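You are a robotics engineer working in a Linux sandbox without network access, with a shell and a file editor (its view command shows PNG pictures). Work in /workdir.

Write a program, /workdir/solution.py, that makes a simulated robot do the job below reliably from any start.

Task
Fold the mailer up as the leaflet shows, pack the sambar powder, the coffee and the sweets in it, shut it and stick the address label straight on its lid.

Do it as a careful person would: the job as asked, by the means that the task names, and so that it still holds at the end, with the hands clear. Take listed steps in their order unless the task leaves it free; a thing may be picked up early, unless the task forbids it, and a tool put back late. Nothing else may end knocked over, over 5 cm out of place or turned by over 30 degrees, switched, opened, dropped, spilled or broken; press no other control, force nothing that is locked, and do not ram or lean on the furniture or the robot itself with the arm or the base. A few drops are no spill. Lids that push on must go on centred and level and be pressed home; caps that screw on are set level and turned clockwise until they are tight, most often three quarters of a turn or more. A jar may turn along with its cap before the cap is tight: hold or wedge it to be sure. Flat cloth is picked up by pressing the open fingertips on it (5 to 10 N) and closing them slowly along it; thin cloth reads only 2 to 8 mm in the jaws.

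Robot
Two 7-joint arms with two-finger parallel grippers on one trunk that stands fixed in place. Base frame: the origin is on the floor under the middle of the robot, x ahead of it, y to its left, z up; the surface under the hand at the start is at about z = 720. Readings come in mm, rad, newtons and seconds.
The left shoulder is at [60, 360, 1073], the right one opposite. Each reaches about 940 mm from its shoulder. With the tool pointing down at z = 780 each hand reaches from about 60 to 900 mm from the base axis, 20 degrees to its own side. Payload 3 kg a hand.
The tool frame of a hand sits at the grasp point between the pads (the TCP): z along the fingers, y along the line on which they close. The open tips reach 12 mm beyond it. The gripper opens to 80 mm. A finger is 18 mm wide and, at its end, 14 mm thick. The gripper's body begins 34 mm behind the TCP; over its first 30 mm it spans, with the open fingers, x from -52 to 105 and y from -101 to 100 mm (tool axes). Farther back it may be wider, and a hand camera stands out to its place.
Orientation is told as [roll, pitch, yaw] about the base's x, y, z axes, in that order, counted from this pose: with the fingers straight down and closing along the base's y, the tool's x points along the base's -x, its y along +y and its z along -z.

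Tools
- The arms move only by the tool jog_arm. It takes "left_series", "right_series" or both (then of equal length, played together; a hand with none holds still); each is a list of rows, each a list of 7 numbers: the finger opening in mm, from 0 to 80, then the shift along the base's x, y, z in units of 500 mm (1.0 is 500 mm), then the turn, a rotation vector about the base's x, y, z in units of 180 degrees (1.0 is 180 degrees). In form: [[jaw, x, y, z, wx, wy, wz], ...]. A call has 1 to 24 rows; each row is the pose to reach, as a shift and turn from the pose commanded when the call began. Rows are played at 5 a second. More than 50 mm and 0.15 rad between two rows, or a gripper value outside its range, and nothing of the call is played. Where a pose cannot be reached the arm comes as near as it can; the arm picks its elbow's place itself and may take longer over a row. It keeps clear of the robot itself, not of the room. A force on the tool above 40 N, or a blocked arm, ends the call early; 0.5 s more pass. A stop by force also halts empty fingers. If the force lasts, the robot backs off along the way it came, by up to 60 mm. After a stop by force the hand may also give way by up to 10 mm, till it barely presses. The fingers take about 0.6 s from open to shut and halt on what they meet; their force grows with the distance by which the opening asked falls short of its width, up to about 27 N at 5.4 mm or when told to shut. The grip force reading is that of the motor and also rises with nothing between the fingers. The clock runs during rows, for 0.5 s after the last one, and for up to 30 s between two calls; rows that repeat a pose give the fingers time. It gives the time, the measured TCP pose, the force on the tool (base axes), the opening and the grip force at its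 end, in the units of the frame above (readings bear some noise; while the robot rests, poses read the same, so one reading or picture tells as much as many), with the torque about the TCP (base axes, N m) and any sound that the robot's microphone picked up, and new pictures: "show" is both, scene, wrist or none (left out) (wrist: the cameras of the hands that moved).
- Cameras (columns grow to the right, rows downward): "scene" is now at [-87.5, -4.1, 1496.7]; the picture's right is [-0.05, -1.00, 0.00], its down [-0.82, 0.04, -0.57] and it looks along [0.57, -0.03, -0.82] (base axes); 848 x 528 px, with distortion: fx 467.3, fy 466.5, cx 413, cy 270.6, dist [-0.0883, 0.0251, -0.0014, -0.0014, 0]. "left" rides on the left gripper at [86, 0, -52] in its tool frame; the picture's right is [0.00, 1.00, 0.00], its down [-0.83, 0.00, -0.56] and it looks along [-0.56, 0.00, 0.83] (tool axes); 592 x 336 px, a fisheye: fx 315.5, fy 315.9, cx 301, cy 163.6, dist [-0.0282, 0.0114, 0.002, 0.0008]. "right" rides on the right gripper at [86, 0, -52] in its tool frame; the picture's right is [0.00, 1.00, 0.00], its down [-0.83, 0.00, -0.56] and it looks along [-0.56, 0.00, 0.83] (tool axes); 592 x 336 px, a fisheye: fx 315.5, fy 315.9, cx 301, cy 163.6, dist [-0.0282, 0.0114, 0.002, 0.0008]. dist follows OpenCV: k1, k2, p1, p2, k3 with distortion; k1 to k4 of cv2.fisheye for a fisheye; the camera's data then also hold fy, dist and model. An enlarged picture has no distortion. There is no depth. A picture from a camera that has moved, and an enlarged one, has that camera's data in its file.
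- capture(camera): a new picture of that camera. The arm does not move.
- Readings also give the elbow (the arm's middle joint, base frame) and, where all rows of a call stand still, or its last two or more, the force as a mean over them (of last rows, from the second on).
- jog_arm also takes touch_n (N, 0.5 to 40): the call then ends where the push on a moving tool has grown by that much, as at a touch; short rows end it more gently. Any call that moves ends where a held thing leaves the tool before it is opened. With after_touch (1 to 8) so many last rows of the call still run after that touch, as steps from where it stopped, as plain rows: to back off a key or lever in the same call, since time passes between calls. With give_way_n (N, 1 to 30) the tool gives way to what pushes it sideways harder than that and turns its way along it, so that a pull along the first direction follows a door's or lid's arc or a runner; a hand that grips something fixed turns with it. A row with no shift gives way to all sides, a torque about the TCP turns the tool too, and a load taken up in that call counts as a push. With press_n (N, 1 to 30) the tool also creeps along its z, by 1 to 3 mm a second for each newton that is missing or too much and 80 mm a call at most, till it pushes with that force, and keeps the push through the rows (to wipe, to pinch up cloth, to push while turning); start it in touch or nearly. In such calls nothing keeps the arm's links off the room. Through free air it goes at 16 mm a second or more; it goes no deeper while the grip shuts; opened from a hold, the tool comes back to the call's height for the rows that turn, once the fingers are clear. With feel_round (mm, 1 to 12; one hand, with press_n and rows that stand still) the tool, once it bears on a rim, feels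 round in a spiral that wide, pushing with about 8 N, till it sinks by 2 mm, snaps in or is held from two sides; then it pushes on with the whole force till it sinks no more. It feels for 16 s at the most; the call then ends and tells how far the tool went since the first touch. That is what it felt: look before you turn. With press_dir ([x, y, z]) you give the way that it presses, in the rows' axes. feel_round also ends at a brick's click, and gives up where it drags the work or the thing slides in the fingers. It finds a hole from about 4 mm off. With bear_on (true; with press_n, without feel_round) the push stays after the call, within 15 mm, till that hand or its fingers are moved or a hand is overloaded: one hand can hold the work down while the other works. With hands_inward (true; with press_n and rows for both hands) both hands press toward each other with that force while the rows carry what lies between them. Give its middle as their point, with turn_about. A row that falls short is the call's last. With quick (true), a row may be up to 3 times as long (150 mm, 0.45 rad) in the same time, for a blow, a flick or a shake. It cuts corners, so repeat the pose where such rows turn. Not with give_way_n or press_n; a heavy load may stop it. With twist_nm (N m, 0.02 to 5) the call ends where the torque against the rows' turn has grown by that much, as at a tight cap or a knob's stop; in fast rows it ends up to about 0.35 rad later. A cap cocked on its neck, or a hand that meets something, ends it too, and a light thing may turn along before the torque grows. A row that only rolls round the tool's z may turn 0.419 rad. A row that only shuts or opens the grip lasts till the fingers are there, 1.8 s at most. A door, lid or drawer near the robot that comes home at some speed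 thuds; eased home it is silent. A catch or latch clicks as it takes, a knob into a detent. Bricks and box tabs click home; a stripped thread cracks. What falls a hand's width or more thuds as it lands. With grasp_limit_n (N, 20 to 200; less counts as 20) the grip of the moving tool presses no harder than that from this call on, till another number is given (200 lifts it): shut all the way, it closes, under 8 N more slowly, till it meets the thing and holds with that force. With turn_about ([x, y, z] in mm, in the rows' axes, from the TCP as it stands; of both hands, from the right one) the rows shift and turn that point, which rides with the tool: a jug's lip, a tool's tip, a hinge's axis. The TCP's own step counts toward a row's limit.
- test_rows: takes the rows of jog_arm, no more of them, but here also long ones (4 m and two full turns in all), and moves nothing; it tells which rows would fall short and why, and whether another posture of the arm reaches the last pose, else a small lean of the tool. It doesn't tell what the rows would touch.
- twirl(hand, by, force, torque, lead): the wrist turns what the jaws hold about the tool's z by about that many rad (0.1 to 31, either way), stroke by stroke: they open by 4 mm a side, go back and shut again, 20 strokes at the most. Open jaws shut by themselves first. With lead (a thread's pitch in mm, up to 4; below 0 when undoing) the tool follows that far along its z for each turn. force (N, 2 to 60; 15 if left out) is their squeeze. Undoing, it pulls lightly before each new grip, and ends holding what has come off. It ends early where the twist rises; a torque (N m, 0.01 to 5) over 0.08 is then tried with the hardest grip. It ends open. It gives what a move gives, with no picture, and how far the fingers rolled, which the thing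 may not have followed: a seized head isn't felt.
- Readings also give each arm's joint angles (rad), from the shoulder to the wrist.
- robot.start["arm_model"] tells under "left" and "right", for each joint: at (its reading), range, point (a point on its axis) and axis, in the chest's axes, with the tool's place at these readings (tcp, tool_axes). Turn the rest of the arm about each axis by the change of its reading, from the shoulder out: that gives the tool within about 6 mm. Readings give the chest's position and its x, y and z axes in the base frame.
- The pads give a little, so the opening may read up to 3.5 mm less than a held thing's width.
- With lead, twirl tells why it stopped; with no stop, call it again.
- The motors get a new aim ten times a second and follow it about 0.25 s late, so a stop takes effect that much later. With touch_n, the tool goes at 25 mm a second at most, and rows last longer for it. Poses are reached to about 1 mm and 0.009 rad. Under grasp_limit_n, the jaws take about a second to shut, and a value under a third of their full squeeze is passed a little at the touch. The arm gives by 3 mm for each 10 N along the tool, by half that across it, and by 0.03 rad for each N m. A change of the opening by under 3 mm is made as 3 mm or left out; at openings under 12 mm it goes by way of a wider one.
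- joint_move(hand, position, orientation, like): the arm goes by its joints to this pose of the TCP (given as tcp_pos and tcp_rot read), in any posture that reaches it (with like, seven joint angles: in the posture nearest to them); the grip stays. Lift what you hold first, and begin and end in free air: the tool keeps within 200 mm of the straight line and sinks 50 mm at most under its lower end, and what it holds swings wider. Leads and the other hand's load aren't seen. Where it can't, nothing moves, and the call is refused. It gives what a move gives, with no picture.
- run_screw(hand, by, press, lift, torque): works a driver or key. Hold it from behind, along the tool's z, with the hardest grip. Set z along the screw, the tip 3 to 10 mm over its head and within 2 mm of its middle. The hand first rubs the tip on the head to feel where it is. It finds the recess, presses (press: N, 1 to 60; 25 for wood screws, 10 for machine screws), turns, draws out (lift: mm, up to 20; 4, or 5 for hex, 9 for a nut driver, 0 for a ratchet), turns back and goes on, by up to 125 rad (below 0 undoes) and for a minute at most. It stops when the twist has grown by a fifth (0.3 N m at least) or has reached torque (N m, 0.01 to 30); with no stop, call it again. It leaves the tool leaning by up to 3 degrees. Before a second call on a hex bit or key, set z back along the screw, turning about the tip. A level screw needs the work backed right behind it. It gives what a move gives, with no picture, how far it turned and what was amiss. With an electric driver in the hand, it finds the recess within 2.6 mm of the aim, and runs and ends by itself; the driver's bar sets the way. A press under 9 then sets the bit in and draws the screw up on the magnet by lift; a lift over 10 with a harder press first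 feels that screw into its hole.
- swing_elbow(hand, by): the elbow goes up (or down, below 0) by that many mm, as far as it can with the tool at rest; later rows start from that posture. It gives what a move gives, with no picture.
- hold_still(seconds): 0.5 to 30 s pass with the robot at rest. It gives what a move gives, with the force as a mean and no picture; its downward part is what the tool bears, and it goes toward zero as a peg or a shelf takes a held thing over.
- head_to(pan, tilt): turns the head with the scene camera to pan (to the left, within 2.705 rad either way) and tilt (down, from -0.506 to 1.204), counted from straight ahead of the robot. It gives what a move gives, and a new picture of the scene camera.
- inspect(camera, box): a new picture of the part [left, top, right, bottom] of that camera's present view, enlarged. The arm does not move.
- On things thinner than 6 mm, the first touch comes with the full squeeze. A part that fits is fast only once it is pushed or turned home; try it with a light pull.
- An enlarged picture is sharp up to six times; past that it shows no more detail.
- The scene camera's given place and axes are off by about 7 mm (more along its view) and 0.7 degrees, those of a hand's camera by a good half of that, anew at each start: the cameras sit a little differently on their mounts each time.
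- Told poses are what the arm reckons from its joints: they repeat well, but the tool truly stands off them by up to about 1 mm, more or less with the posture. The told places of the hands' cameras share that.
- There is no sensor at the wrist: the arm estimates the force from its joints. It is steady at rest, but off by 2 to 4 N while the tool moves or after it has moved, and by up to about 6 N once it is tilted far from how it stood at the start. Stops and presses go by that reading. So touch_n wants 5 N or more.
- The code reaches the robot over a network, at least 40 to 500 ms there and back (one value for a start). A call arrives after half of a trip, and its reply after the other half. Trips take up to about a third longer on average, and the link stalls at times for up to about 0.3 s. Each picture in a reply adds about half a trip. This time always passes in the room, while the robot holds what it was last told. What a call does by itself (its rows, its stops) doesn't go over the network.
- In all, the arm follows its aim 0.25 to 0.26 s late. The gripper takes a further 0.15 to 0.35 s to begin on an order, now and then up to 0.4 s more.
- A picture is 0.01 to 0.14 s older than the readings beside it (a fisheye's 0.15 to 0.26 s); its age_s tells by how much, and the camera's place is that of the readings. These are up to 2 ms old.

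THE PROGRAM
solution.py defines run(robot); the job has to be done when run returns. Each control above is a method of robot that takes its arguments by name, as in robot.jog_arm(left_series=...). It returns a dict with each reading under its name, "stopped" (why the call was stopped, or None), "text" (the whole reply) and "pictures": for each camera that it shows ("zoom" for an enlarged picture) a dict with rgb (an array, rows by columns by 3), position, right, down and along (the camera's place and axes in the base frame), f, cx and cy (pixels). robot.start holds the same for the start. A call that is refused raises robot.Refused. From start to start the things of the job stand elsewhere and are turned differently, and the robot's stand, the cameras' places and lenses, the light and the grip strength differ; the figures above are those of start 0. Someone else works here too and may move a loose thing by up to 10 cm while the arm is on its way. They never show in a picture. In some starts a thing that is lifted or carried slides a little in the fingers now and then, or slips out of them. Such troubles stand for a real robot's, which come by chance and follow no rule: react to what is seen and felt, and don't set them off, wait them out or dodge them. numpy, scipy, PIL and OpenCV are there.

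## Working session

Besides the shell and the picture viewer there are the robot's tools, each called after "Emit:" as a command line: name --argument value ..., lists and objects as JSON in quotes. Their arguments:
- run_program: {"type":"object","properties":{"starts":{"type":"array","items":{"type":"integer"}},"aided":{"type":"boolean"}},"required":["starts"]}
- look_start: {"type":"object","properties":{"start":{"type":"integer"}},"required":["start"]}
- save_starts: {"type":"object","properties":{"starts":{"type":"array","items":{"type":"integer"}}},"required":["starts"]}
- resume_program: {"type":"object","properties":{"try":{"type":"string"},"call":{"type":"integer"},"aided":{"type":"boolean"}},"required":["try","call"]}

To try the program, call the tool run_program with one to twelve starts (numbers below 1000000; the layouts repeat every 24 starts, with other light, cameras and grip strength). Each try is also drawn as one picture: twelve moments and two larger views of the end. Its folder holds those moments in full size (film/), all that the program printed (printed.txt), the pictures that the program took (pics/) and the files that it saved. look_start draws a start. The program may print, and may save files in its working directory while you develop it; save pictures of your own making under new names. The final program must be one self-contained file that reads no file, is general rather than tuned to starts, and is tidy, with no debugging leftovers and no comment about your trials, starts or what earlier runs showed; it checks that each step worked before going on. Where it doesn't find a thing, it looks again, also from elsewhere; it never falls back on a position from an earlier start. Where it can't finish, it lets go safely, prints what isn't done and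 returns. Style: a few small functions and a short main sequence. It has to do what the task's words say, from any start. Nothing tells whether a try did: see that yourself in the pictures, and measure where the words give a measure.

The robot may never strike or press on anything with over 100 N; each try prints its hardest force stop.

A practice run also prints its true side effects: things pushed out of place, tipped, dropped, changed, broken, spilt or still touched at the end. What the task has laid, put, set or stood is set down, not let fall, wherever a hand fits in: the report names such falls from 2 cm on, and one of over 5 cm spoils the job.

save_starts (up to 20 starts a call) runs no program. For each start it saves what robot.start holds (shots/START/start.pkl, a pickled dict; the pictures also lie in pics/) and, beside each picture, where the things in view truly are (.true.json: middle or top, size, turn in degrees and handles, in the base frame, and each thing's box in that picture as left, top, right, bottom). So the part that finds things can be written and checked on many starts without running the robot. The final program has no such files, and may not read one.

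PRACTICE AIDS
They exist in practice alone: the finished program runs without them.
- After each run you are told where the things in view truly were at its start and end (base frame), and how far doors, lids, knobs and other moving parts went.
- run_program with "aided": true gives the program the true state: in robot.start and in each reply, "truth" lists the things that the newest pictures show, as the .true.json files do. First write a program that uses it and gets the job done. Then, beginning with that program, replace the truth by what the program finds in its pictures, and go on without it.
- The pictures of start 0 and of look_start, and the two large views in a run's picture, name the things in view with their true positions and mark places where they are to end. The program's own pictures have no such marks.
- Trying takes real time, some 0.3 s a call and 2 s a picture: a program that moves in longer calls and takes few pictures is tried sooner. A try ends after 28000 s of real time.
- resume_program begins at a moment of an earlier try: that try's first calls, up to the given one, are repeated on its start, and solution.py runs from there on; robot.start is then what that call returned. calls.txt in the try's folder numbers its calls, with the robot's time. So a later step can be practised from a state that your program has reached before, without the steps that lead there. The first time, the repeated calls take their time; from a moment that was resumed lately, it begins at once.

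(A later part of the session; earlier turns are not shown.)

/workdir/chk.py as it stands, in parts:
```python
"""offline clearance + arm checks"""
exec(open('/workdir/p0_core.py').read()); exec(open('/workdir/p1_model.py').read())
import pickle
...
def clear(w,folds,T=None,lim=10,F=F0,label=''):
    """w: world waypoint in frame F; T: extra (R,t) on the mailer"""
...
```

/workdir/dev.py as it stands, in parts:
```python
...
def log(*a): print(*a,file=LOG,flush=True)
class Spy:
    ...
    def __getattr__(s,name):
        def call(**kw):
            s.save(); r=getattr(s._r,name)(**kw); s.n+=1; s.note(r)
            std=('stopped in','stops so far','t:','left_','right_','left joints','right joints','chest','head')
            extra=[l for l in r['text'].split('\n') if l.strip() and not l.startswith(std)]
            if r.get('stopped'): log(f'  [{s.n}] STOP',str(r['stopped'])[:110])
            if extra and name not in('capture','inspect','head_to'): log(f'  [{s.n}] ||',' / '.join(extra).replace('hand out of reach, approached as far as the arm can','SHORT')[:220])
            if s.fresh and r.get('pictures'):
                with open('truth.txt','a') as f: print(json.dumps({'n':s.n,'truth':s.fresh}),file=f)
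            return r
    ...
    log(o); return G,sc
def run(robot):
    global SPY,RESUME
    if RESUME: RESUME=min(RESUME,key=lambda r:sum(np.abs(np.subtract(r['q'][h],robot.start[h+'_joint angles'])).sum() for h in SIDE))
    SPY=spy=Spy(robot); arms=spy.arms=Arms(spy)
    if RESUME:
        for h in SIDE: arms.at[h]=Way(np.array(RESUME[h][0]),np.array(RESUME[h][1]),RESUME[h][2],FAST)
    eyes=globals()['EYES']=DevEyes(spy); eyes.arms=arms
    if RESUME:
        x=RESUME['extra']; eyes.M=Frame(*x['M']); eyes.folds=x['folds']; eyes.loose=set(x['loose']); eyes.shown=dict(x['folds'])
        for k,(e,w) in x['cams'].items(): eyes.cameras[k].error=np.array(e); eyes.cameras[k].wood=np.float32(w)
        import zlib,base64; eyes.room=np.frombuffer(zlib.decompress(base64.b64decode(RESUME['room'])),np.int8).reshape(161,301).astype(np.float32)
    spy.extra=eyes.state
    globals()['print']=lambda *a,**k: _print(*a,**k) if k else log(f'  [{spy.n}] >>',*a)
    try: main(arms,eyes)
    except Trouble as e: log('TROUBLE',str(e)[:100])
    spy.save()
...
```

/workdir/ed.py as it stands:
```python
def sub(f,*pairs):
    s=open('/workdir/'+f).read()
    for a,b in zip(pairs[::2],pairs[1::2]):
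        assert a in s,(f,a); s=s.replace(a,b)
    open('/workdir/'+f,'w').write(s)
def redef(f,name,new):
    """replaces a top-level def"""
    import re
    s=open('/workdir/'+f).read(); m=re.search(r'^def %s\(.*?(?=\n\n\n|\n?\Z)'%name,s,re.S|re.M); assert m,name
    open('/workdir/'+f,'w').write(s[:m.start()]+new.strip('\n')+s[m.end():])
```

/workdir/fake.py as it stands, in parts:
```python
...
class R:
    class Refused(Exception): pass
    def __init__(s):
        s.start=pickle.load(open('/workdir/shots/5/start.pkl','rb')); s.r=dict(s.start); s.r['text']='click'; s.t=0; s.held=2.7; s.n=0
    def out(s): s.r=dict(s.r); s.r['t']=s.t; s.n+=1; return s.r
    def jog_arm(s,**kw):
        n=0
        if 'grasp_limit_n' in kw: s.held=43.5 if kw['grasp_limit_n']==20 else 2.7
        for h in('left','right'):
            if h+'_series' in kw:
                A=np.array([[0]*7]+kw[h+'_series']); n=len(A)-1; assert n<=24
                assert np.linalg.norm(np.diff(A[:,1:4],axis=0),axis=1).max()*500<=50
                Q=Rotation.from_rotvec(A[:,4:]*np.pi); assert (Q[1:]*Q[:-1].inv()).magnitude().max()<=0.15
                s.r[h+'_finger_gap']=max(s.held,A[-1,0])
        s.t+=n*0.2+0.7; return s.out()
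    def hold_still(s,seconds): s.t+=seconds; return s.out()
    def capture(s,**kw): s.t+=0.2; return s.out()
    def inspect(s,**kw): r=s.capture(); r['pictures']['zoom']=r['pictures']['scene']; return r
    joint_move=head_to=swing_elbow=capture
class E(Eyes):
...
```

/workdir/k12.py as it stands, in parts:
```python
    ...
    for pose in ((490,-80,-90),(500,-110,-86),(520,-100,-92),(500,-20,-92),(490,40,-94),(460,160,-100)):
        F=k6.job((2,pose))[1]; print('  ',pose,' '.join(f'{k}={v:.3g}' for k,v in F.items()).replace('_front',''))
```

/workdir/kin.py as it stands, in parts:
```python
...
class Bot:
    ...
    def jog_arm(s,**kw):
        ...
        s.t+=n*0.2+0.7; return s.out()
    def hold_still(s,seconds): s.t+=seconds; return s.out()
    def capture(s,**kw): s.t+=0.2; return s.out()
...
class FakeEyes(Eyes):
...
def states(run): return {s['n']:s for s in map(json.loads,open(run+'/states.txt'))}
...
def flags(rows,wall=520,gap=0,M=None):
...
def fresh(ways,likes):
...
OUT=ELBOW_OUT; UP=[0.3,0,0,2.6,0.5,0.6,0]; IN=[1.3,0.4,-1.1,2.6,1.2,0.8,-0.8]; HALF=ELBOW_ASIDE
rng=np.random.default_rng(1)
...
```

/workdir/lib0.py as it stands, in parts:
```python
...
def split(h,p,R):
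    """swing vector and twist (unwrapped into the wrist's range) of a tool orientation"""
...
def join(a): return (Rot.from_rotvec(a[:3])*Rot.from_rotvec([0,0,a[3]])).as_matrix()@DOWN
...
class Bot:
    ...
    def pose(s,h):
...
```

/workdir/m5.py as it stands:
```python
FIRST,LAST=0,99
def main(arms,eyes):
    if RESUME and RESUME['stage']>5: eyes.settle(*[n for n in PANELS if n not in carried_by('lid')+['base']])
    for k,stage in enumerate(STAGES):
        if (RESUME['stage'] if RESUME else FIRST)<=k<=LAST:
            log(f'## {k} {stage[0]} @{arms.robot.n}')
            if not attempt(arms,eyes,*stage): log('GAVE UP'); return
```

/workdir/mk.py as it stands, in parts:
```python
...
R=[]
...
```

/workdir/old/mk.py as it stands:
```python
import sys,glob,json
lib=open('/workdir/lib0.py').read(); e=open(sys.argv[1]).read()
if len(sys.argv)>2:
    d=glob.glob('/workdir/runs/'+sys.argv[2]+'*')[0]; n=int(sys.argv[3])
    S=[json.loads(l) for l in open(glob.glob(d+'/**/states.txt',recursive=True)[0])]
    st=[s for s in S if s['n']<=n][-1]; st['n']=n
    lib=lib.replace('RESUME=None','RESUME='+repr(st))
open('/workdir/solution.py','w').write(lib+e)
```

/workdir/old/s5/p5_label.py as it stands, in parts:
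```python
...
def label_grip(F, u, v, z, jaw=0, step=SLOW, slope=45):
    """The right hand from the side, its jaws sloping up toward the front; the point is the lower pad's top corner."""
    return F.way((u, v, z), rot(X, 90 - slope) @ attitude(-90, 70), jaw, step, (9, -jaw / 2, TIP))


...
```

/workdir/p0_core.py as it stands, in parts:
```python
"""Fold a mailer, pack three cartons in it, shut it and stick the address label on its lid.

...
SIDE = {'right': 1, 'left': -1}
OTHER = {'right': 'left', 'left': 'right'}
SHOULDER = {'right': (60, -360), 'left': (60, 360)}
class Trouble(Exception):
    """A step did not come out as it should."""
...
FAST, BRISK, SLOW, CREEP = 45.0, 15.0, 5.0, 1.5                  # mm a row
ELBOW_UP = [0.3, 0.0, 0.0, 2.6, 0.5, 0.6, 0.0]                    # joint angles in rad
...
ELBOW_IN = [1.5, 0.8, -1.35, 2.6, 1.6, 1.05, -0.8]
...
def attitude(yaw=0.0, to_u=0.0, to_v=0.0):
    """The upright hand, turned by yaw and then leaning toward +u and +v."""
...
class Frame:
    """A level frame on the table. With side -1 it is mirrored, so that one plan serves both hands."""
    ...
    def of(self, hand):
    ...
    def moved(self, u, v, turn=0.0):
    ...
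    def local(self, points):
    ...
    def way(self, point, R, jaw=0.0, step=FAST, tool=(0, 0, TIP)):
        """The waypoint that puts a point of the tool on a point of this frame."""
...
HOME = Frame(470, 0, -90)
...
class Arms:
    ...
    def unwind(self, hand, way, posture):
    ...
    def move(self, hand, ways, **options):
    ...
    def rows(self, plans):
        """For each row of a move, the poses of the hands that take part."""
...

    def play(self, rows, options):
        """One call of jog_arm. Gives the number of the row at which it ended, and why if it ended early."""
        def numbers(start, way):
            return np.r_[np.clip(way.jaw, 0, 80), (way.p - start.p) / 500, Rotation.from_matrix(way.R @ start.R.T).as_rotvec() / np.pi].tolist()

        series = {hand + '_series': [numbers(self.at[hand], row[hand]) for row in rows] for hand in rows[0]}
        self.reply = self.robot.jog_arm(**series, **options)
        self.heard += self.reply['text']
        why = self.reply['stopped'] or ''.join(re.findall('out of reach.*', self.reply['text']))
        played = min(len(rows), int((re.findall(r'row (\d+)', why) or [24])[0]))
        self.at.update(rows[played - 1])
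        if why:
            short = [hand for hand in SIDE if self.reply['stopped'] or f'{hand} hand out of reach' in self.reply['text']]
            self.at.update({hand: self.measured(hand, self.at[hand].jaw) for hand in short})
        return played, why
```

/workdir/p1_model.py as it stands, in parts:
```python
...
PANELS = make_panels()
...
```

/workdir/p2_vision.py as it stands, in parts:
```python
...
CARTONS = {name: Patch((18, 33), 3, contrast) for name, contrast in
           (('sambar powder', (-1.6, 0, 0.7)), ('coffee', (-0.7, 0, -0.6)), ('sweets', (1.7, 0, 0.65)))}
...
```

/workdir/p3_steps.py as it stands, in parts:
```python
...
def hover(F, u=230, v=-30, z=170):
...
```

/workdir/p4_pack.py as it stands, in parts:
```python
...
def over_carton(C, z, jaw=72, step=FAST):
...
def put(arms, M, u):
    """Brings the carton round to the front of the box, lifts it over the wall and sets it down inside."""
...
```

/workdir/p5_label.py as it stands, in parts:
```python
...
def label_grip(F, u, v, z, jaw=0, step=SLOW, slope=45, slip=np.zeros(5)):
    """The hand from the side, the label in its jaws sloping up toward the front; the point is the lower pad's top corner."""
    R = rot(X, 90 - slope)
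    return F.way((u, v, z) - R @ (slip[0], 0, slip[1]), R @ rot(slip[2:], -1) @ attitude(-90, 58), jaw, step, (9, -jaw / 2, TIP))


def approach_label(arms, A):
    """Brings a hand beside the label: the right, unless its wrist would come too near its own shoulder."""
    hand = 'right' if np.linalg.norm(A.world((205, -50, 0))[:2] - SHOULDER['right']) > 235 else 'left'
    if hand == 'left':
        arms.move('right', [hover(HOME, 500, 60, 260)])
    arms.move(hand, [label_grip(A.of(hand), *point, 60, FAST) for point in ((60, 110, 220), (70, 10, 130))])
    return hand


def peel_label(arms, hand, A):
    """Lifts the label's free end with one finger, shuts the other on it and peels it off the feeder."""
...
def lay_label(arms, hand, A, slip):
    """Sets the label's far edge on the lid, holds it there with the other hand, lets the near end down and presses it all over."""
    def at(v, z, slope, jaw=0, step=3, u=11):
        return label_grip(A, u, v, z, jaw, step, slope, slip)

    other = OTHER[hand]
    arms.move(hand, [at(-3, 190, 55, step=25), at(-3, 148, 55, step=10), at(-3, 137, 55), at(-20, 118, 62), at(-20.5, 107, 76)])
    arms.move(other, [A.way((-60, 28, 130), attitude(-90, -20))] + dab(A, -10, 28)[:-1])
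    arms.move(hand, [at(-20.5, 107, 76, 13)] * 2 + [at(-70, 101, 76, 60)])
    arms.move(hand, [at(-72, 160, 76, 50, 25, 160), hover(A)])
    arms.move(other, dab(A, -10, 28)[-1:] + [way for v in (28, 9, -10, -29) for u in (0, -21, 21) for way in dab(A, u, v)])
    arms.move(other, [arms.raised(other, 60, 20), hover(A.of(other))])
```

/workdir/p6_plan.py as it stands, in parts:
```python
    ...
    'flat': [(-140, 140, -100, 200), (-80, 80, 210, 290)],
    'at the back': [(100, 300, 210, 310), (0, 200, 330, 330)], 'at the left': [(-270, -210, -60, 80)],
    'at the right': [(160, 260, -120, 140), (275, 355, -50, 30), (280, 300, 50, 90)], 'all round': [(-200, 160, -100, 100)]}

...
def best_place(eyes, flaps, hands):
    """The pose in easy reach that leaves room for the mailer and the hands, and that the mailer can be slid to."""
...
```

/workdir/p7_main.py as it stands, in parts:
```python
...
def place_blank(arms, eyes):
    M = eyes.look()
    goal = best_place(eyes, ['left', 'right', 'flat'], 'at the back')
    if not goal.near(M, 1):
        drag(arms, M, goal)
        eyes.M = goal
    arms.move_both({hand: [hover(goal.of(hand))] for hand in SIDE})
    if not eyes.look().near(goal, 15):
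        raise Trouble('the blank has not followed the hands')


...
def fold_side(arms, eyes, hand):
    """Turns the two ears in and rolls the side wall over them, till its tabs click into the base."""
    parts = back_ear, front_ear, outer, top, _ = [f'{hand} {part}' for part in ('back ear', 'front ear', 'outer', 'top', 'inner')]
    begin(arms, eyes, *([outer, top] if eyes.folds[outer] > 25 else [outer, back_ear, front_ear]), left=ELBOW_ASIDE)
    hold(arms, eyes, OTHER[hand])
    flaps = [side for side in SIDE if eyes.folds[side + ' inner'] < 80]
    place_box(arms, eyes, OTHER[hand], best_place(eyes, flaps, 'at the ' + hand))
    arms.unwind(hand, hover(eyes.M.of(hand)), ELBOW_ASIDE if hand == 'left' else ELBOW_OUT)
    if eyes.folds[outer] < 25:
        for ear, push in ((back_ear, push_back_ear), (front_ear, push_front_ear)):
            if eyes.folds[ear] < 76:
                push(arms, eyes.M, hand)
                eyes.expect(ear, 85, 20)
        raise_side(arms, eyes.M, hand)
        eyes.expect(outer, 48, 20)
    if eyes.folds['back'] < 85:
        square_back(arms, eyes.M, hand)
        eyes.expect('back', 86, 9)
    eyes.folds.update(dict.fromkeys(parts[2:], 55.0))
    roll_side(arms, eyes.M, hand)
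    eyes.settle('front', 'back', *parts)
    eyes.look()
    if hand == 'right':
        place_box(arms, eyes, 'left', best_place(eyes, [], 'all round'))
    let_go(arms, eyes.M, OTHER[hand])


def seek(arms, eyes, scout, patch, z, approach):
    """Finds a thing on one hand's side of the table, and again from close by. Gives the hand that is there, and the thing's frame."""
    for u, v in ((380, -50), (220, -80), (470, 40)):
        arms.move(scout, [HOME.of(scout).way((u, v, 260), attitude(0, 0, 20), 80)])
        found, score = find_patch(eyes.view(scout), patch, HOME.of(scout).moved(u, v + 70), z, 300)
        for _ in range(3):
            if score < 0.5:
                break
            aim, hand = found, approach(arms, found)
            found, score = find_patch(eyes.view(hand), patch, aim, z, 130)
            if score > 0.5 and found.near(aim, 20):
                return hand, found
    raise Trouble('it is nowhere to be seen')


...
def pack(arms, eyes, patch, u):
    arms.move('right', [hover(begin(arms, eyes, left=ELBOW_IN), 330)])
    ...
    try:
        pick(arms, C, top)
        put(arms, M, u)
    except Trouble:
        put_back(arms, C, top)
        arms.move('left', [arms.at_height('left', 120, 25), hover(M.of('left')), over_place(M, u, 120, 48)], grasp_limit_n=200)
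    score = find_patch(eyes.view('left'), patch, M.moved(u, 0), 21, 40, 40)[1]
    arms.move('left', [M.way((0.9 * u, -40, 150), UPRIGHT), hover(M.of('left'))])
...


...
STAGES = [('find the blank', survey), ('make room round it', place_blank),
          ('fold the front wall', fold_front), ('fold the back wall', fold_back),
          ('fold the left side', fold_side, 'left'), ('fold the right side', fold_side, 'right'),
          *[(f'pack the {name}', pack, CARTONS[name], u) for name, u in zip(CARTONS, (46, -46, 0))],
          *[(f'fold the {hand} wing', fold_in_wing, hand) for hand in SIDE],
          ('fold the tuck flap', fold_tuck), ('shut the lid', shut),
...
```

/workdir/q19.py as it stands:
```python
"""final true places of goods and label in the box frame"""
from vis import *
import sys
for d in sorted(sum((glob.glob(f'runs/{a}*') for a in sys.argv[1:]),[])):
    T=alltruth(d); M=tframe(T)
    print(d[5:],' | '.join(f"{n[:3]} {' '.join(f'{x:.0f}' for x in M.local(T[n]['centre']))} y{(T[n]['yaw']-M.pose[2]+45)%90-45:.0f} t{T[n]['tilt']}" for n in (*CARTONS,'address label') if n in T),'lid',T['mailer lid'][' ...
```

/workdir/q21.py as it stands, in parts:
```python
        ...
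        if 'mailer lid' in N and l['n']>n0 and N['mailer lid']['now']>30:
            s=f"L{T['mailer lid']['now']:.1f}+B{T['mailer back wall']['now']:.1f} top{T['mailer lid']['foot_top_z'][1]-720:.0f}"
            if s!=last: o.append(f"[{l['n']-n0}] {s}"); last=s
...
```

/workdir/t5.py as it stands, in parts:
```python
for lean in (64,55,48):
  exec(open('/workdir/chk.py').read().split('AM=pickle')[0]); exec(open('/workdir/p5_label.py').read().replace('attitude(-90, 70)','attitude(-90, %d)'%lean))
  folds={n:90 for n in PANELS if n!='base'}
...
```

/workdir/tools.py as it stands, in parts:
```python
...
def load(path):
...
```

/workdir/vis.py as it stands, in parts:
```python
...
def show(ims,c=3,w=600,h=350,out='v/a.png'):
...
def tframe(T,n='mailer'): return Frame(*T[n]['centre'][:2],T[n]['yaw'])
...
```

```bash
cd /workdir && export OMP_NUM_THREADS=1 && sed -i "s/ top{T\['mailer lid'\]\['foot_top_z'\]\[1\]-720:.0f}//" q21.py && python3 q21.py 083_start24 084 085_start5[036]; ls runs/085_start56/film | tail -4; python3 - <<'E'
from vis import *
P=sorted(glob.glob('runs/085_start56/pics/*.png'))
show([load(p)['rgb'] for p in P[-4:]],2,600,350)
E
```

```text
083_start24 [36] L87.8+B89.9; [45] L87.8+B91.0
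084_start25 [36] L87.2+B90.0; [45] L87.2+B91.1
084_start28 [36] L88.1+B90.0; [45] L88.1+B90.9
084_start30 [36] L87.2+B89.9; [45] L87.2+B91.1
084_start31 [36] L88.6+B90.0; [45] L88.6+B90.8
085_start50 [36] L87.5+B89.9; [45] L87.5+B90.9
085_start53 [36] L87.2+B89.9; [45] L87.2+B91.0
085_start56 [36] L85.9+B91.1
08_795s.png
09_931s.png
10_1146s.png
11_1291s.png
```

View /workdir/v/a.png

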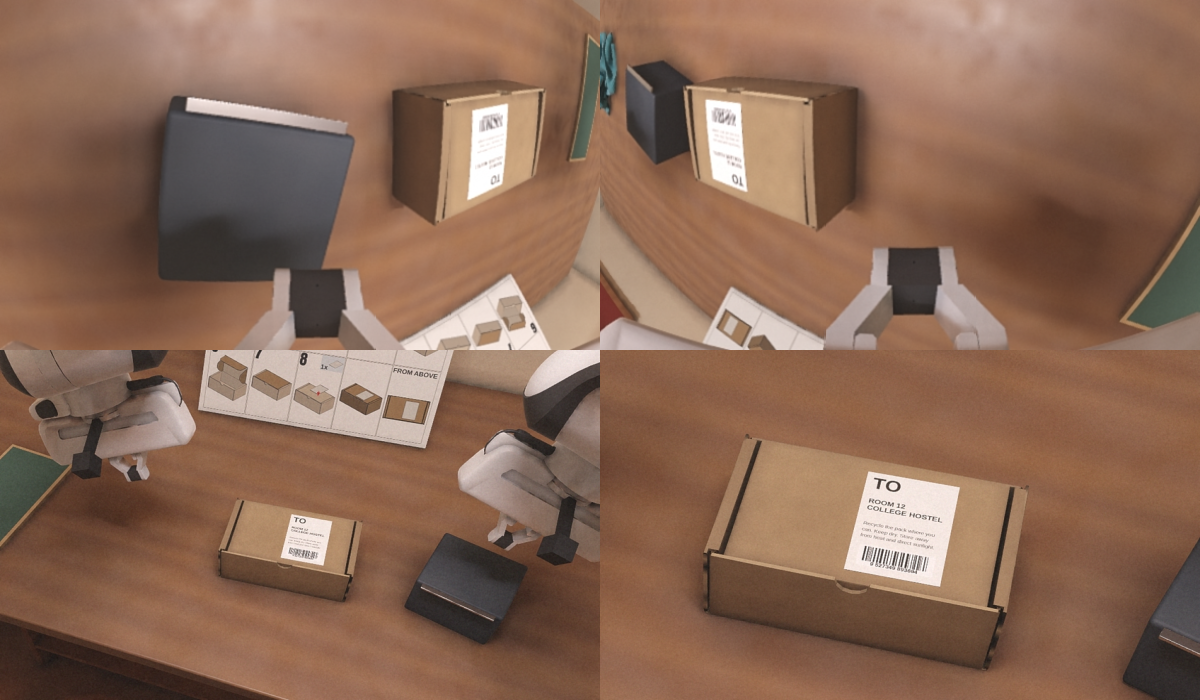

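```bash
cd /workdir && export OMP_NUM_THREADS=1 && python3 - <<'E'
from ed import *
sub('p7_main.py',"""        put(arms, M, u)
    except Trouble:
""","""        put(arms, M, u)
        least = 0.3
    except Trouble:
        least = 0.55
""","""    if score < 0.5:
        raise Trouble('the carton has not""","""    if score < least:
        raise Trouble('the carton has not""")
E
cat > k13.py <<'E'
"""pack + label over the 12 layouts"""
from kin import *
from multiprocessing import Pool
import sys
def job(s):
    T={}
    for l in map(json.loads,open(f'runs/069_start{s}/truth.txt')): T.update({x['name']:x for x in l['truth']})
    room=np.load(f'runs/069_start{s}/room.npy'); o=f'{s}'
    class E0: pass
    e=E0(); e.M=tframe(T); e.room=room
    for fl,h in ((['left','right','flat'],'at the back'),(['left','right'],'at the left'),(['right'],'at the right'),([],'all round')): e.M=best_place(e,fl,h)
    M=e.M; A=tframe(T,'address label'); o+=f' M{M.pose.round()} A{A.pose.round()}'
    def fp(view,patch,F,z,reach,swing=90):
        n=([n for n,p in CARTONS.items() if p is patch]+['address label'])[0]
        if z in(21,70): return F,0.9
        G=tframe(T,n); return Frame(*G.pose[:2],(G.pose[2]+180)%180-180),0.9
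    vis.find_patch=fp
    def hang(arms,eyes,hand):
        A = eyes.M.of(hand).moved(20, 30).of(hand); arms.move(hand, [label_grip(A, 11, -30, 200, 0, 25, slope) for slope in (60, 90)]); return np.zeros(5)
    vis.hang_label=hang
    for st in ((6,7,8),(13,14)):
        b=fresh({h:hover(M.of(h)) for h in SIDE},{'left':UP,'right':OUT}); e=FakeEyes(b,{'M':M.pose,'folds':dict.fromkeys(PANELS,0)},room)
        for n in st: STAGES[n][1](b.arms,e,*STAGES[n][2:])
        F=flags(b.rows,575+max(0,M.pose[1]+50),M=M if st[0]==6 else None); o+=' | '+' '.join(f'{k}={v:.3g}' for k,v in F.items()).replace('_label','')
    return o+' '+b.arms.labeller
print('\n'.join(Pool(2).map(job,range(24,36))))
E
python3 k13.py | cut -c1-260
```

```text
24 M[ 510. -110.  -88.] A[ 454. -413. -104.] | put.l:lid-arm=-3.99 |  right
25 M[ 510. -100.  -88.] A[ 531. -443.  -75.] | put.l:lid-arm=-3.99 |  right
26 M[500.   0. -92.] A[ 490. -301.  -78.] | put.l:lid-arm=-3.93 gauge_carton.l:near=2.98 gauge_carton.l:body=156 gauge_carton.l:dq=0.792 pick.l:body=154 pick.l:q3=2.86 put.l:q3=2.86 put.l:q1=2.86 put.l:ERR=2.03 |  right
27 M[490.  50. -96.] A[ 338. -176. -120.] | put.l:lid-arm=-3.98 |  left
28 M[510. -80. -90.] A[ 429. -438.  -84.] | put.l:lid-arm=-3.99 |  right
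29 M[500. -10. -92.] A[ 505. -467.  -46.] | put.l:lid-arm=-3.98 |  right
30 M[500.   0. -92.] A[ 356. -292.  -71.] | put.l:lid-arm=-3.98 |  right
31 M[490.  20. -92.] A[ 337. -394. -111.] | put.l:lid-arm=-3.98 approach_carton.l:near=2.98 | peel.r:body=137 peel.r:near=3.02 hang.r:near=3.03 hang.r:body=152 right
32 M[490.  40. -94.] A[ 441. -204. -112.] | put.l:lid-arm=-3.98 | peel.r:near=2.97 peel.r:body=140 right
33 M[500.   0. -92.] A[ 410. -296.  -67.] | put.l:lid-arm=-3.98 |  right
34 M[500.   0. -92.] A[ 507. -375.  -99.] | put.l:lid-arm=-3.98 |  right
35 M[500.  10. -92.] A[ 451. -233. -107.] | put.l:lid-arm=-3.98 |  right
```

```bash
cd /workdir && export OMP_NUM_THREADS=1 && cat > k14.py <<'E'
from kin import *
from multiprocessing import Pool
M=Frame(495,20,-92)
def job(p):
    A=Frame(*p); o=[]
    for hand in SIDE:
        b=fresh({h:hover(M.of(h)) for h in SIDE},{'left':UP,'right':UP}); arms=b.arms
        arms.move('right', [HOME.way((380,-50, 260), attitude(0, 0, 20), 80)])
        if hand == 'left': arms.move('right', [hover(HOME, 500, 60, 260)])
        arms.move(hand, [label_grip(A.of(hand), *point, 60, FAST) for point in ((60, 110, 220), (70, 10, 130))])
        peel_label(arms,hand,A.of(hand)); B=M.of(hand).moved(20, 30).of(hand); arms.move(hand, [label_grip(B, 11, -30, 200, 0, 25, slope) for slope in (60, 90)])
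        F=flags(b.rows,600); o.append(' '.join(sorted({k.split(':')[1] for k,v in F.items() if 'near' not in k})))
    w=label_grip(A,55,-32,110,60); return round(np.linalg.norm((w.p-207*w.R[:,2])[:2]-SHOULDER['right'])),p.round().tolist(),o
P=rng.uniform((320,-490,-135),(540,-150,-45),(150,3))
R=sorted(Pool(2).map(job,P))
for r in R:
    if r[0]<250 or r[2][0]: print(*r)
print(Frame(0,0,0).local((lambda w:w.p-207*w.R[:,2])(label_grip(Frame(0,0,0),55,-32,110,60))))
T={}
for l in map(json.loads,open(f'runs/069_start26/truth.txt')): T.update({x['name']:x for x in l['truth']})
print([tframe(T,n).pose for n in CARTONS])
E
python3 k14.py | cut -c1-100
```

```text
84 [357.0, -281.0, -132.0] ['body q5', '']
97 [357.0, -179.0, -121.0] ['body dq q5', '']
107 [350.0, -156.0, -135.0] ['ERR body dq', '']
109 [400.0, -231.0, -133.0] ['ERR body', '']
135 [345.0, -332.0, -127.0] ['ERR body', '']
135 [404.0, -319.0, -133.0] ['ERR body', '']
138 [374.0, -229.0, -116.0] ['body dq q5', '']
148 [354.0, -316.0, -122.0] ['ERR body', '']
153 [383.0, -163.0, -111.0] ['body dq', '']
155 [367.0, -225.0, -110.0] ['body dq', '']
159 [383.0, -224.0, -112.0] ['body', '']
163 [442.0, -175.0, -135.0] ['ERR body', '']
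165 [414.0, -257.0, -121.0] ['body dq', '']
168 [346.0, -368.0, -127.0] ['ERR body dq', '']
174 [343.0, -356.0, -123.0] ['ERR body dq', '']
175 [459.0, -280.0, -132.0] ['ERR body dq', '']
180 [463.0, -284.0, -132.0] ['body q5', '']
189 [457.0, -321.0, -132.0] ['body', 'ERR far']
190 [395.0, -305.0, -117.0] ['ERR body dq', '']
194 [444.0, -194.0, -117.0] ['body', '']
197 [480.0, -195.0, -131.0] ['ERR body dq q5', '']
198 [442.0, -295.0, -123.0] ['body', '']
203 [356.0, -245.0, -99.0] ['ERR body', 'q5']
205 [429.0, -160.0, -109.0] ['body', '']
206 [343.0, -275.0, -101.0] ['ERR body', 'q5']
211 [337.0, -163.0, -86.0] ['body', 'ERR dq q5']
215 [472.0, -320.0, -128.0] ['body', 'dq far']
217 [467.0, -254.0, -120.0] ['body', '']
221 [361.0, -357.0, -114.0] ['ERR body dq', '']
221 [431.0, -223.0, -108.0] ['body', '']
225 [506.0, -171.0, -133.0] ['ERR dq q5', '']
249 [399.0, -272.0, -101.0] ['', '']
251 [358.0, -325.0, -101.0] ['body', 'q5']
252 [330.0, -467.0, -128.0] ['ERR body dq', 'ERR dq far palm-palm']
256 [356.0, -362.0, -106.0] ['body', '']
258 [349.0, -359.0, -104.0] ['body', '']
258 [525.0, -193.0, -123.0] ['q5', '']
259 [330.0, -431.0, -118.0] ['ERR body', '']
260 [363.0, -328.0, -100.0] ['body', 'q5']
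299 [341.0, -362.0, -94.0] ['body', 'ERR dq q5']
303 [324.0, -434.0, -107.0] ['body', '']
309 [321.0, -401.0, -97.0] ['body', 'ERR dq q5']
327 [332.0, -359.0, -85.0] ['body', 'ERR dq q5']
[245.83 -87.6  208.03]
[array([364., 361.,   4.]), array([353., 446.,   8.]), array([342., 530.,  12.])]
```

```bash
cd /workdir && export OMP_NUM_THREADS=1 && cat > k14.py <<'E'
from kin import *
from multiprocessing import Pool
M=Frame(495,20,-92); lg=vis.label_grip
PO={'UP':UP,'IN':ELBOW_IN,'ASIDE':HALF,'OUT':OUT}
OPT=[(h,l,p) for h in SIDE for l in (58,70) for p in PO]
def job(p):
    A=Frame(*p); o=[]
    for hand,lean,po in OPT:
        vis.label_grip=G=lambda *a,**k:lg(*a,**k,slip=np.array([0,0,0,58.-lean,0]))
        b=fresh({h:hover(M.of(h)) for h in SIDE},{hand:PO[po],OTHER[hand]:UP}); arms=b.arms
        arms.move('right', [HOME.way((380,-50, 260), attitude(0, 0, 20), 80)])
        if hand == 'left': arms.move('right', [hover(HOME, 560, 100, 260)])
        arms.move(hand, [G(A.of(hand), *point, 60, FAST) for point in ((60, 110, 220), (70, 10, 130))])
        peel_label(arms,hand,A.of(hand)); B=M.of(hand).moved(20, 30).of(hand); arms.move(hand, [lg(B, 11, -30, 200, 0, 25, slope) for slope in (60, 90)])
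        F=flags(b.rows,600); o.append(not [k for k in F if 'near' not in k and 'elz' not in k])
    return o
P=rng.uniform((320,-450,-130),(450,-150,-65),(90,3))
R=np.array(Pool(2).map(job,P)); np.savez('v/k14.npz',P=P,R=R)
for o,r in zip(OPT,R.T): print(o,r.mean().round(2),end='; ')
import itertools
print(sorted((((R[:,c]).any(1).mean().round(2),[OPT[i] for i in c]) for c in itertools.combinations(range(len(OPT)),2)),reverse=True)[:5])
E
time python3 k14.py; grep -l test_rows runs/*/calls.txt | head -3
```

```text
('right', 58, 'UP') 0.51; ('right', 58, 'IN') 0.48; ('right', 58, 'ASIDE') 0.24; ('right', 58, 'OUT') 0.22; ('right', 70, 'UP') 0.63; ('right', 70, 'IN') 0.64; ('right', 70, 'ASIDE') 0.41; ('right', 70, 'OUT') 0.34; ('left', 58, 'UP') 0.47; ('left', 58, 'IN') 0.39; ('left', 58, 'ASIDE') 0.38; ('left', 58, 'OUT') 0.38; ('left', 70, 'UP') 0.64; ('left', 70, 'IN') 0.48; ('left', 70, 'ASIDE') 0.39; ('left', 70, 'OUT') 0.37; [(np.float64(0.99), [('right', 70, 'IN'), ('left', 70, 'UP')]), (np.float64(0.98), [('right', 70, 'UP'), ('left', 70, 'UP')]), (np.float64(0.96), [('right', 70, 'IN'), ('left', 70, 'IN')]), (np.float64(0.96), [('right', 70, 'IN'), ('left', 58, 'UP')]), (np.float64(0.94), [('right', 70, 'UP'), ('left', 70, 'IN')])]
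real	1m23.659s
user	2m44.983s
sys	0m0.169s
```

```bash
cd /workdir && export OMP_NUM_THREADS=1 && python3 - <<'E'
from ed import *
sub('p5_label.py','attitude(-90, 58)','attitude(-90, 70)')
E
cat > m6.py <<'E'
def main(arms,eyes):
    eyes.M=M=Frame(495,20,-92)
    for h in SIDE: arms.unwind(h,hover(M.of(h)),ELBOW_UP)
    def test(hand,ways):
        s=arms.at[hand]
        r=arms.robot._r.test_rows(**{hand+'_series':[np.r_[w.jaw,(w.p-s.p)/500,Rotation.from_matrix(w.R@s.R.T).as_rotvec()/np.pi].tolist() for w in ways]})
        return r
    for hand in SIDE:
        arms.move('right', [HOME.way((380,-50, 260), attitude(0, 0, 20), 80) if hand=='right' else hover(HOME, 500, 60, 260)])
        for p in ((454,-413,-104),(338,-176,-120),(337,-394,-111),(441,-204,-112),(356,-292,-71),(340,-300,-95),(337,-163,-86)):
            A=Frame(*p).of(hand)
            r=test(hand,[label_grip(A,*q,60) for q in ((60, 110, 220), (70, 10, 130),(55,-32,110),(52,-32,66),(11,-32,66),(11,25,180))])
            log(hand,p,r['text'][:230])
    log({k:str(v)[:80] for k,v in r.items()})
E
python3 mk.py m6.py
```

```text
(no output)
```

Emit:
run_program --starts '[27]' --aided true

```text
start 27: the program ran to its end; ended at 14 s after 22 calls; force stops 0; side effects: none; picture: runs/087_start27/film.png
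truly, at the start (base frame, mm): mailer middle [375.0, 193.0, 721.0], turned -90.0 degrees; sambar powder middle [432.0, 492.0, 738.0], turned -36.0 degrees; mailer inside top [379.0, 193.0, 723.0], turned -90.0 degrees; coffee middle [478.0, 563.0, 738.0], turned -32.0 degrees; sweets middle [524.0, 635.0, 738.0], turned -28.0 degrees; address label middle [338.0, -176.0, 795.0], turned -120.0 degrees; mailer right back ear middle [463.0, 80.0, 721.0], turned to 0.0 degrees (shut 90.0, open 0.0); mailer right lid wing middle [551.0, 87.0, 721.0], turned to 0.0 degrees (shut 90.0, open 0.0); mailer right outer wall middle [376.0, 65.0, 721.0], turned to -0.0 degrees (shut 90.0, open 0.0); mailer right wall top middle [376.0, 27.0, 721.0], turned to 0.0 degrees (shut 90.0, open 0.0); mailer right inner wall middle [376.0, -10.0, 721.0], turned to 0.0 degrees (shut 90.0, open 0.0); mailer back wall middle [463.0, 194.0, 721.0], turned to -0.0 degrees (shut 90.0, open 0.0); mailer lid middle [550.0, 195.0, 721.0], turned to -0.0 degrees (shut 90.0, open 0.0); mailer right front ear middle [288.0, 79.0, 721.0], turned to -0.0 degrees (shut 90.0, open 0.0); parcel goods board middle [478.0, 563.0, 724.0], turned -32.0 degrees; mailer tuck flap middle [633.0, 195.0, 721.0], turned to -0.0 degrees (shut 90.0, open 0.0)
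truly, at the end (base frame, mm): mailer middle [375.0, 193.0, 721.0], turned -90.0 degrees; sambar powder middle [432.0, 492.0, 738.0], turned -36.0 degrees; mailer inside top [379.0, 193.0, 723.0], turned -90.0 degrees; coffee middle [478.0, 563.0, 738.0], turned -32.0 degrees; sweets middle [524.0, 635.0, 738.0], turned -28.0 degrees; address label middle [338.0, -176.0, 795.0], turned -120.0 degrees; mailer left back ear middle [461.0, 308.0, 721.0], turned to 0.0 degrees (shut 90.0, open 0.0); mailer back wall middle [463.0, 194.0, 721.0], turned to -0.0 degrees (shut 90.0, open 0.0); mailer left lid wing middle [549.0, 302.0, 721.0], turned to 0.0 degrees (shut 90.0, open 0.0); mailer lid middle [550.0, 195.0, 721.0], turned to -0.0 degrees (shut 90.0, open 0.0); mailer left outer wall middle [374.0, 321.0, 721.0], turned to -0.0 degrees (shut 90.0, open 0.0); mailer left wall top middle [373.0, 359.0, 721.0], turned to 0.0 degrees (shut 90.0, open 0.0); mailer tuck flap middle [633.0, 195.0, 721.0], turned to -0.0 degrees (shut 90.0, open 0.0); mailer left inner wall middle [373.0, 396.0, 721.0], turned to 0.0 degrees (shut 90.0, open 0.0); mailer right back ear middle [463.0, 80.0, 721.0], turned to 0.0 degrees (shut 90.0, open 0.0); mailer right lid wing middle [551.0, 87.0, 721.0], turned to 0.0 degrees (shut 90.0, open 0.0)
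truly, parts that move: mailer right back ear turns from 90 (shut) to 0 (open) degrees: 0 at the start, 0 to 0 on the way, 0 at the end; mailer right lid wing turns from 90 (shut) to 0 (open) degrees: 0 at the start, 0 to 0 on the way, 0 at the end; mailer right outer wall turns from 90 (shut) to 0 (open) degrees: -0 at the start, -0 to -0 on the way, -0 at the end; mailer right wall top turns from 90 (shut) to 0 (open) degrees: 0 at the start, 0 to 0 on the way, 0 at the end; mailer right inner wall turns from 90 (shut) to 0 (open) degrees: 0 at the start, 0 to 0 on the way, 0 at the end; mailer back wall turns from 90 (shut) to 0 (open) degrees: -0 at the start, -0 to -0 on the way, -0 at the end; mailer lid turns from 90 (shut) to 0 (open) degrees: -0 at the start, -0 to -0 on the way, -0 at the end; mailer right front ear turns from 90 (shut) to 0 (open) degrees: -0 at the start, -0 to -0 on the way, -0 at the end
```

```bash
cd /workdir && ./lg | cut -c1-270
```

```text
== 087_start27
right (454, -413, -104) every row is in reach
right (338, -176, -120) right hand would fall short: row 2, 3, 4, 5, 6 (row 2: the arm would meet the robot's body; short by 60.0 mm and 0.0 rad; no clear posture reaches the last pose from here; it does with the tool turned by [-0.105, 0.157, 0.175] rad
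right (337, -394, -111) every row is in reach
right (441, -204, -112) every row is in reach
right (356, -292, -71) every row is in reach
right (340, -300, -95) every row is in reach
right (337, -163, -86) every row is in reach
left (454, -413, -104) every row is in reach
left (338, -176, -120) every row is in reach
left (337, -394, -111) every row is in reach
left (441, -204, -112) every row is in reach
left (356, -292, -71) left hand would fall short: row 1, 2, 3, 4, 5, 6 (row 1: joint 5 at its end (1 is at the shoulder); short by 29.0 mm and 0.105 rad; no clear posture reaches the last pose from here; it does with the tool turned by [-0.14, -0.14, 0
left (340, -300, -95) every row is in reach
left (337, -163, -86) every row is in reach
{'stopped': 'None', 'text': 'every row is in reach', 'every row is in reach': '', 'truth': "[{'name': 'mailer', 'centre': [375.0, 193.0, 721.0], 'size': [186.0, 108.0, 3.0]", 'pictures': '{}'}
```

```bash
cd /workdir && export OMP_NUM_THREADS=1 && python3 - <<'E'
from ed import *
sub('p0_core.py','''        def numbers(start, way):
            return np.r_[np.clip(way.jaw, 0, 80), (way.p - start.p) / 500, Rotation.from_matrix(way.R @ start.R.T).as_rotvec() / np.pi].tolist()

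        series = {hand + '_series': [numbers(self.at[hand], row[hand]) for row in rows] for hand in rows[0]}
        self.reply = self.robot.jog_arm(**series, **options)
''','''        self.reply = self.robot.jog_arm(**self.series(rows), **options)
''','''    def play(self, rows, options):''','''    def series(self, rows):
        def numbers(start, way):
            return np.r_[np.clip(way.jaw, 0, 80), (way.p - start.p) / 500, Rotation.from_matrix(way.R @ start.R.T).as_rotvec() / np.pi].tolist()

        return {hand + '_series': [numbers(self.at[hand], row[hand]) for row in rows] for hand in rows[0]}

    def can_reach(self, hand, ways):
        return 'fall short' not in self.robot.test_rows(**self.series([{hand: way} for way in ways]))['text']

    def play(self, rows, options):''')
redef('p5_label.py','approach_label','''
def approach_label(arms, A):
    """Brings a hand beside the label: the right, unless it would meet the robot's body on its way in."""
    path = (60, 110, 220), (70, 10, 130), (52, -40, 66), (11, -40, 66)
    hand = 'right' if arms.can_reach('right', [label_grip(A, *point, 60) for point in path]) else 'left'
    if hand == 'left':
        arms.move('right', [hover(HOME, 540, 80, 260)])
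    arms.move(hand, [label_grip(A.of(hand), *point, 60, FAST) for point in path[:2]])
    return hand
''')
sub('p5_label.py',"at(-3, 190, 55, step=25), at(-3, 148, 55, step=10), at(-3, 137, 55), at(-20, 118, 62), at(-20.5, 107, 76)]","at(0, 190, 57, step=25), at(0, 148, 57, step=10), at(0, 137, 57), at(-14, 123, 62), at(-12, 116, 76)]",
"[at(-20.5, 107, 76, 13)] * 2 + [at(-70, 101, 76, 60)]","[at(-12, 116, 76, 13)] * 2 + [at(-70, 106, 76, 60)]")
E
cat > t5.py <<'E'
exec(open('/workdir/chk.py').read().split('AM=pickle')[0]); exec(open('/workdir/p5_label.py').read())
import io,contextlib
folds={n:90 for n in PANELS if n!='base'}
for u in (18,-18):
  for slip in ((0,0,0,0,0),(0,8,2,0,20),(0,0,0,0,-20),(0,0,0,-12,0),(0,0,-15,0,0)):
    o=io.StringIO()
    with contextlib.redirect_stdout(o):
      for v,z,s,j in ((0,137,57,0),(-14,123,62,0),(-12,116,76,0),(-70,106,76,60)): clear(label_grip(Frame(u,0,0),11,v,z,j,3,s,np.array(slip,float)),folds,lim=60)
    print(u,slip,[l.split('|')[1].split(',')[0] for l in o.getvalue().splitlines()])
E
python3 t5.py
```

```text
18 (0, 0, 0, 0, 0) [' palm-front 13', ' palm-front 14', ' block-Rtop 10', ' block-Rtop 9']
18 (0, 8, 2, 0, 20) [' block-Rtop 5', ' block-Rtop -3', ' block-Router -3', ' block-Router 11']
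18 (0, 0, 0, 0, -20) [' palm-Router 24', ' palm-Router 19', ' block-Rtop 15', ' block-Router 7']
18 (0, 0, 0, -12, 0) [' palm-front 2', ' block-Router -0', ' block-Router -2', ' block-Router -2']
18 (0, 0, -15, 0, 0) [' palm-front -7', ' palm-front -2', ' palm-front 6', ' block-Router 13']
-18 (0, 0, 0, 0, 0) [' palm-front 12', ' block-lid 11', ' block-lid 4', ' block-lid 2']
-18 (0, 8, 2, 0, 20) [' block-lid 6', ' block-lid -5', ' block-lid -7', ' block-front -7']
-18 (0, 0, 0, 0, -20) [' palm-front 14', ' palm-front 14', ' block-lid 11', ' block-lid 8']
-18 (0, 0, 0, -12, 0) [' palm-front -4', ' palm-front -3', ' block-lid -7', ' block-lid -9']
-18 (0, 0, -15, 0, 0) [' palm-front -7', ' palm-front -2', ' block-lid 4', ' block-lid 9']
```

```bash
cd /workdir && export OMP_NUM_THREADS=1 && python3 - <<'E'
from ed import *
sub('p5_label.py','attitude(-90, 70)','attitude(-90, 66)','at(-70, 106, 76, 60)','at(-70, 108, 76, 60)')
sub('dev.py',"def run(robot):",'''_hang=hang_label
def hang_label(*a):
    x=_hang(*a); log(f'   [{SPY.n}] slip',x.round(1)); return x
def run(robot):''',"name not in('capture','inspect','head_to')","name not in('capture','inspect','head_to','test_rows')")
sub('kin.py',"    def hold_still(s,seconds)","    def test_rows(s,**kw): return {'text':''}\n    def hold_still(s,seconds)")
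sub('fake.py',"joint_move=head_to","joint_move=test_rows=head_to","r=R();","vis.hang_label=lambda *a:np.zeros(5)\nr=R();")
import json
P={s:json.loads(open(f'runs/069_start{s}/states.txt').readline())['left'][0] for s in (26,29,32)}
open('m7.py','w').write(f'''
DROPS=[({P[26]},{{46:(-125,-104,46),-46:(-41,-104,94),0:(0,1,94)}}),({P[29]},{{46:(41,-8,94),-46:(-160,-80,46),0:(-40,-104,80)}}),({P[32]},{{46:(41,-104,94),-46:(-41,-35,94)}})]
_put=put
def put(arms,M,u):
    for p,D in DROPS:
        if np.abs(np.subtract(p,arms.robot.start['left_tcp_pos'])).max()<1 and u in D:
            d=D.pop(u); path=[(-220,-40,46),(-125,-104,46),(0.9*u,-104,94)][:1+(d[0]>-120)+(d[0]>-120 and d[1]>-100)]+[d]
            arms.move('left',[over_carton(M.moved(*s),z,0,30) for *s,z in path]+[over_carton(M.moved(*d[:2]),d[2],60)]*2); log('  DROP',d)
            raise Trouble('dropped')
    _put(arms,M,u)
'''+open('m5.py').read())
E
python3 fake.py 2>&1 | tail -3; python3 mk.py m7.py
```

```text
shut the lid True 642 402
peel the label off True 668 421
stick the label on True 745 446
```

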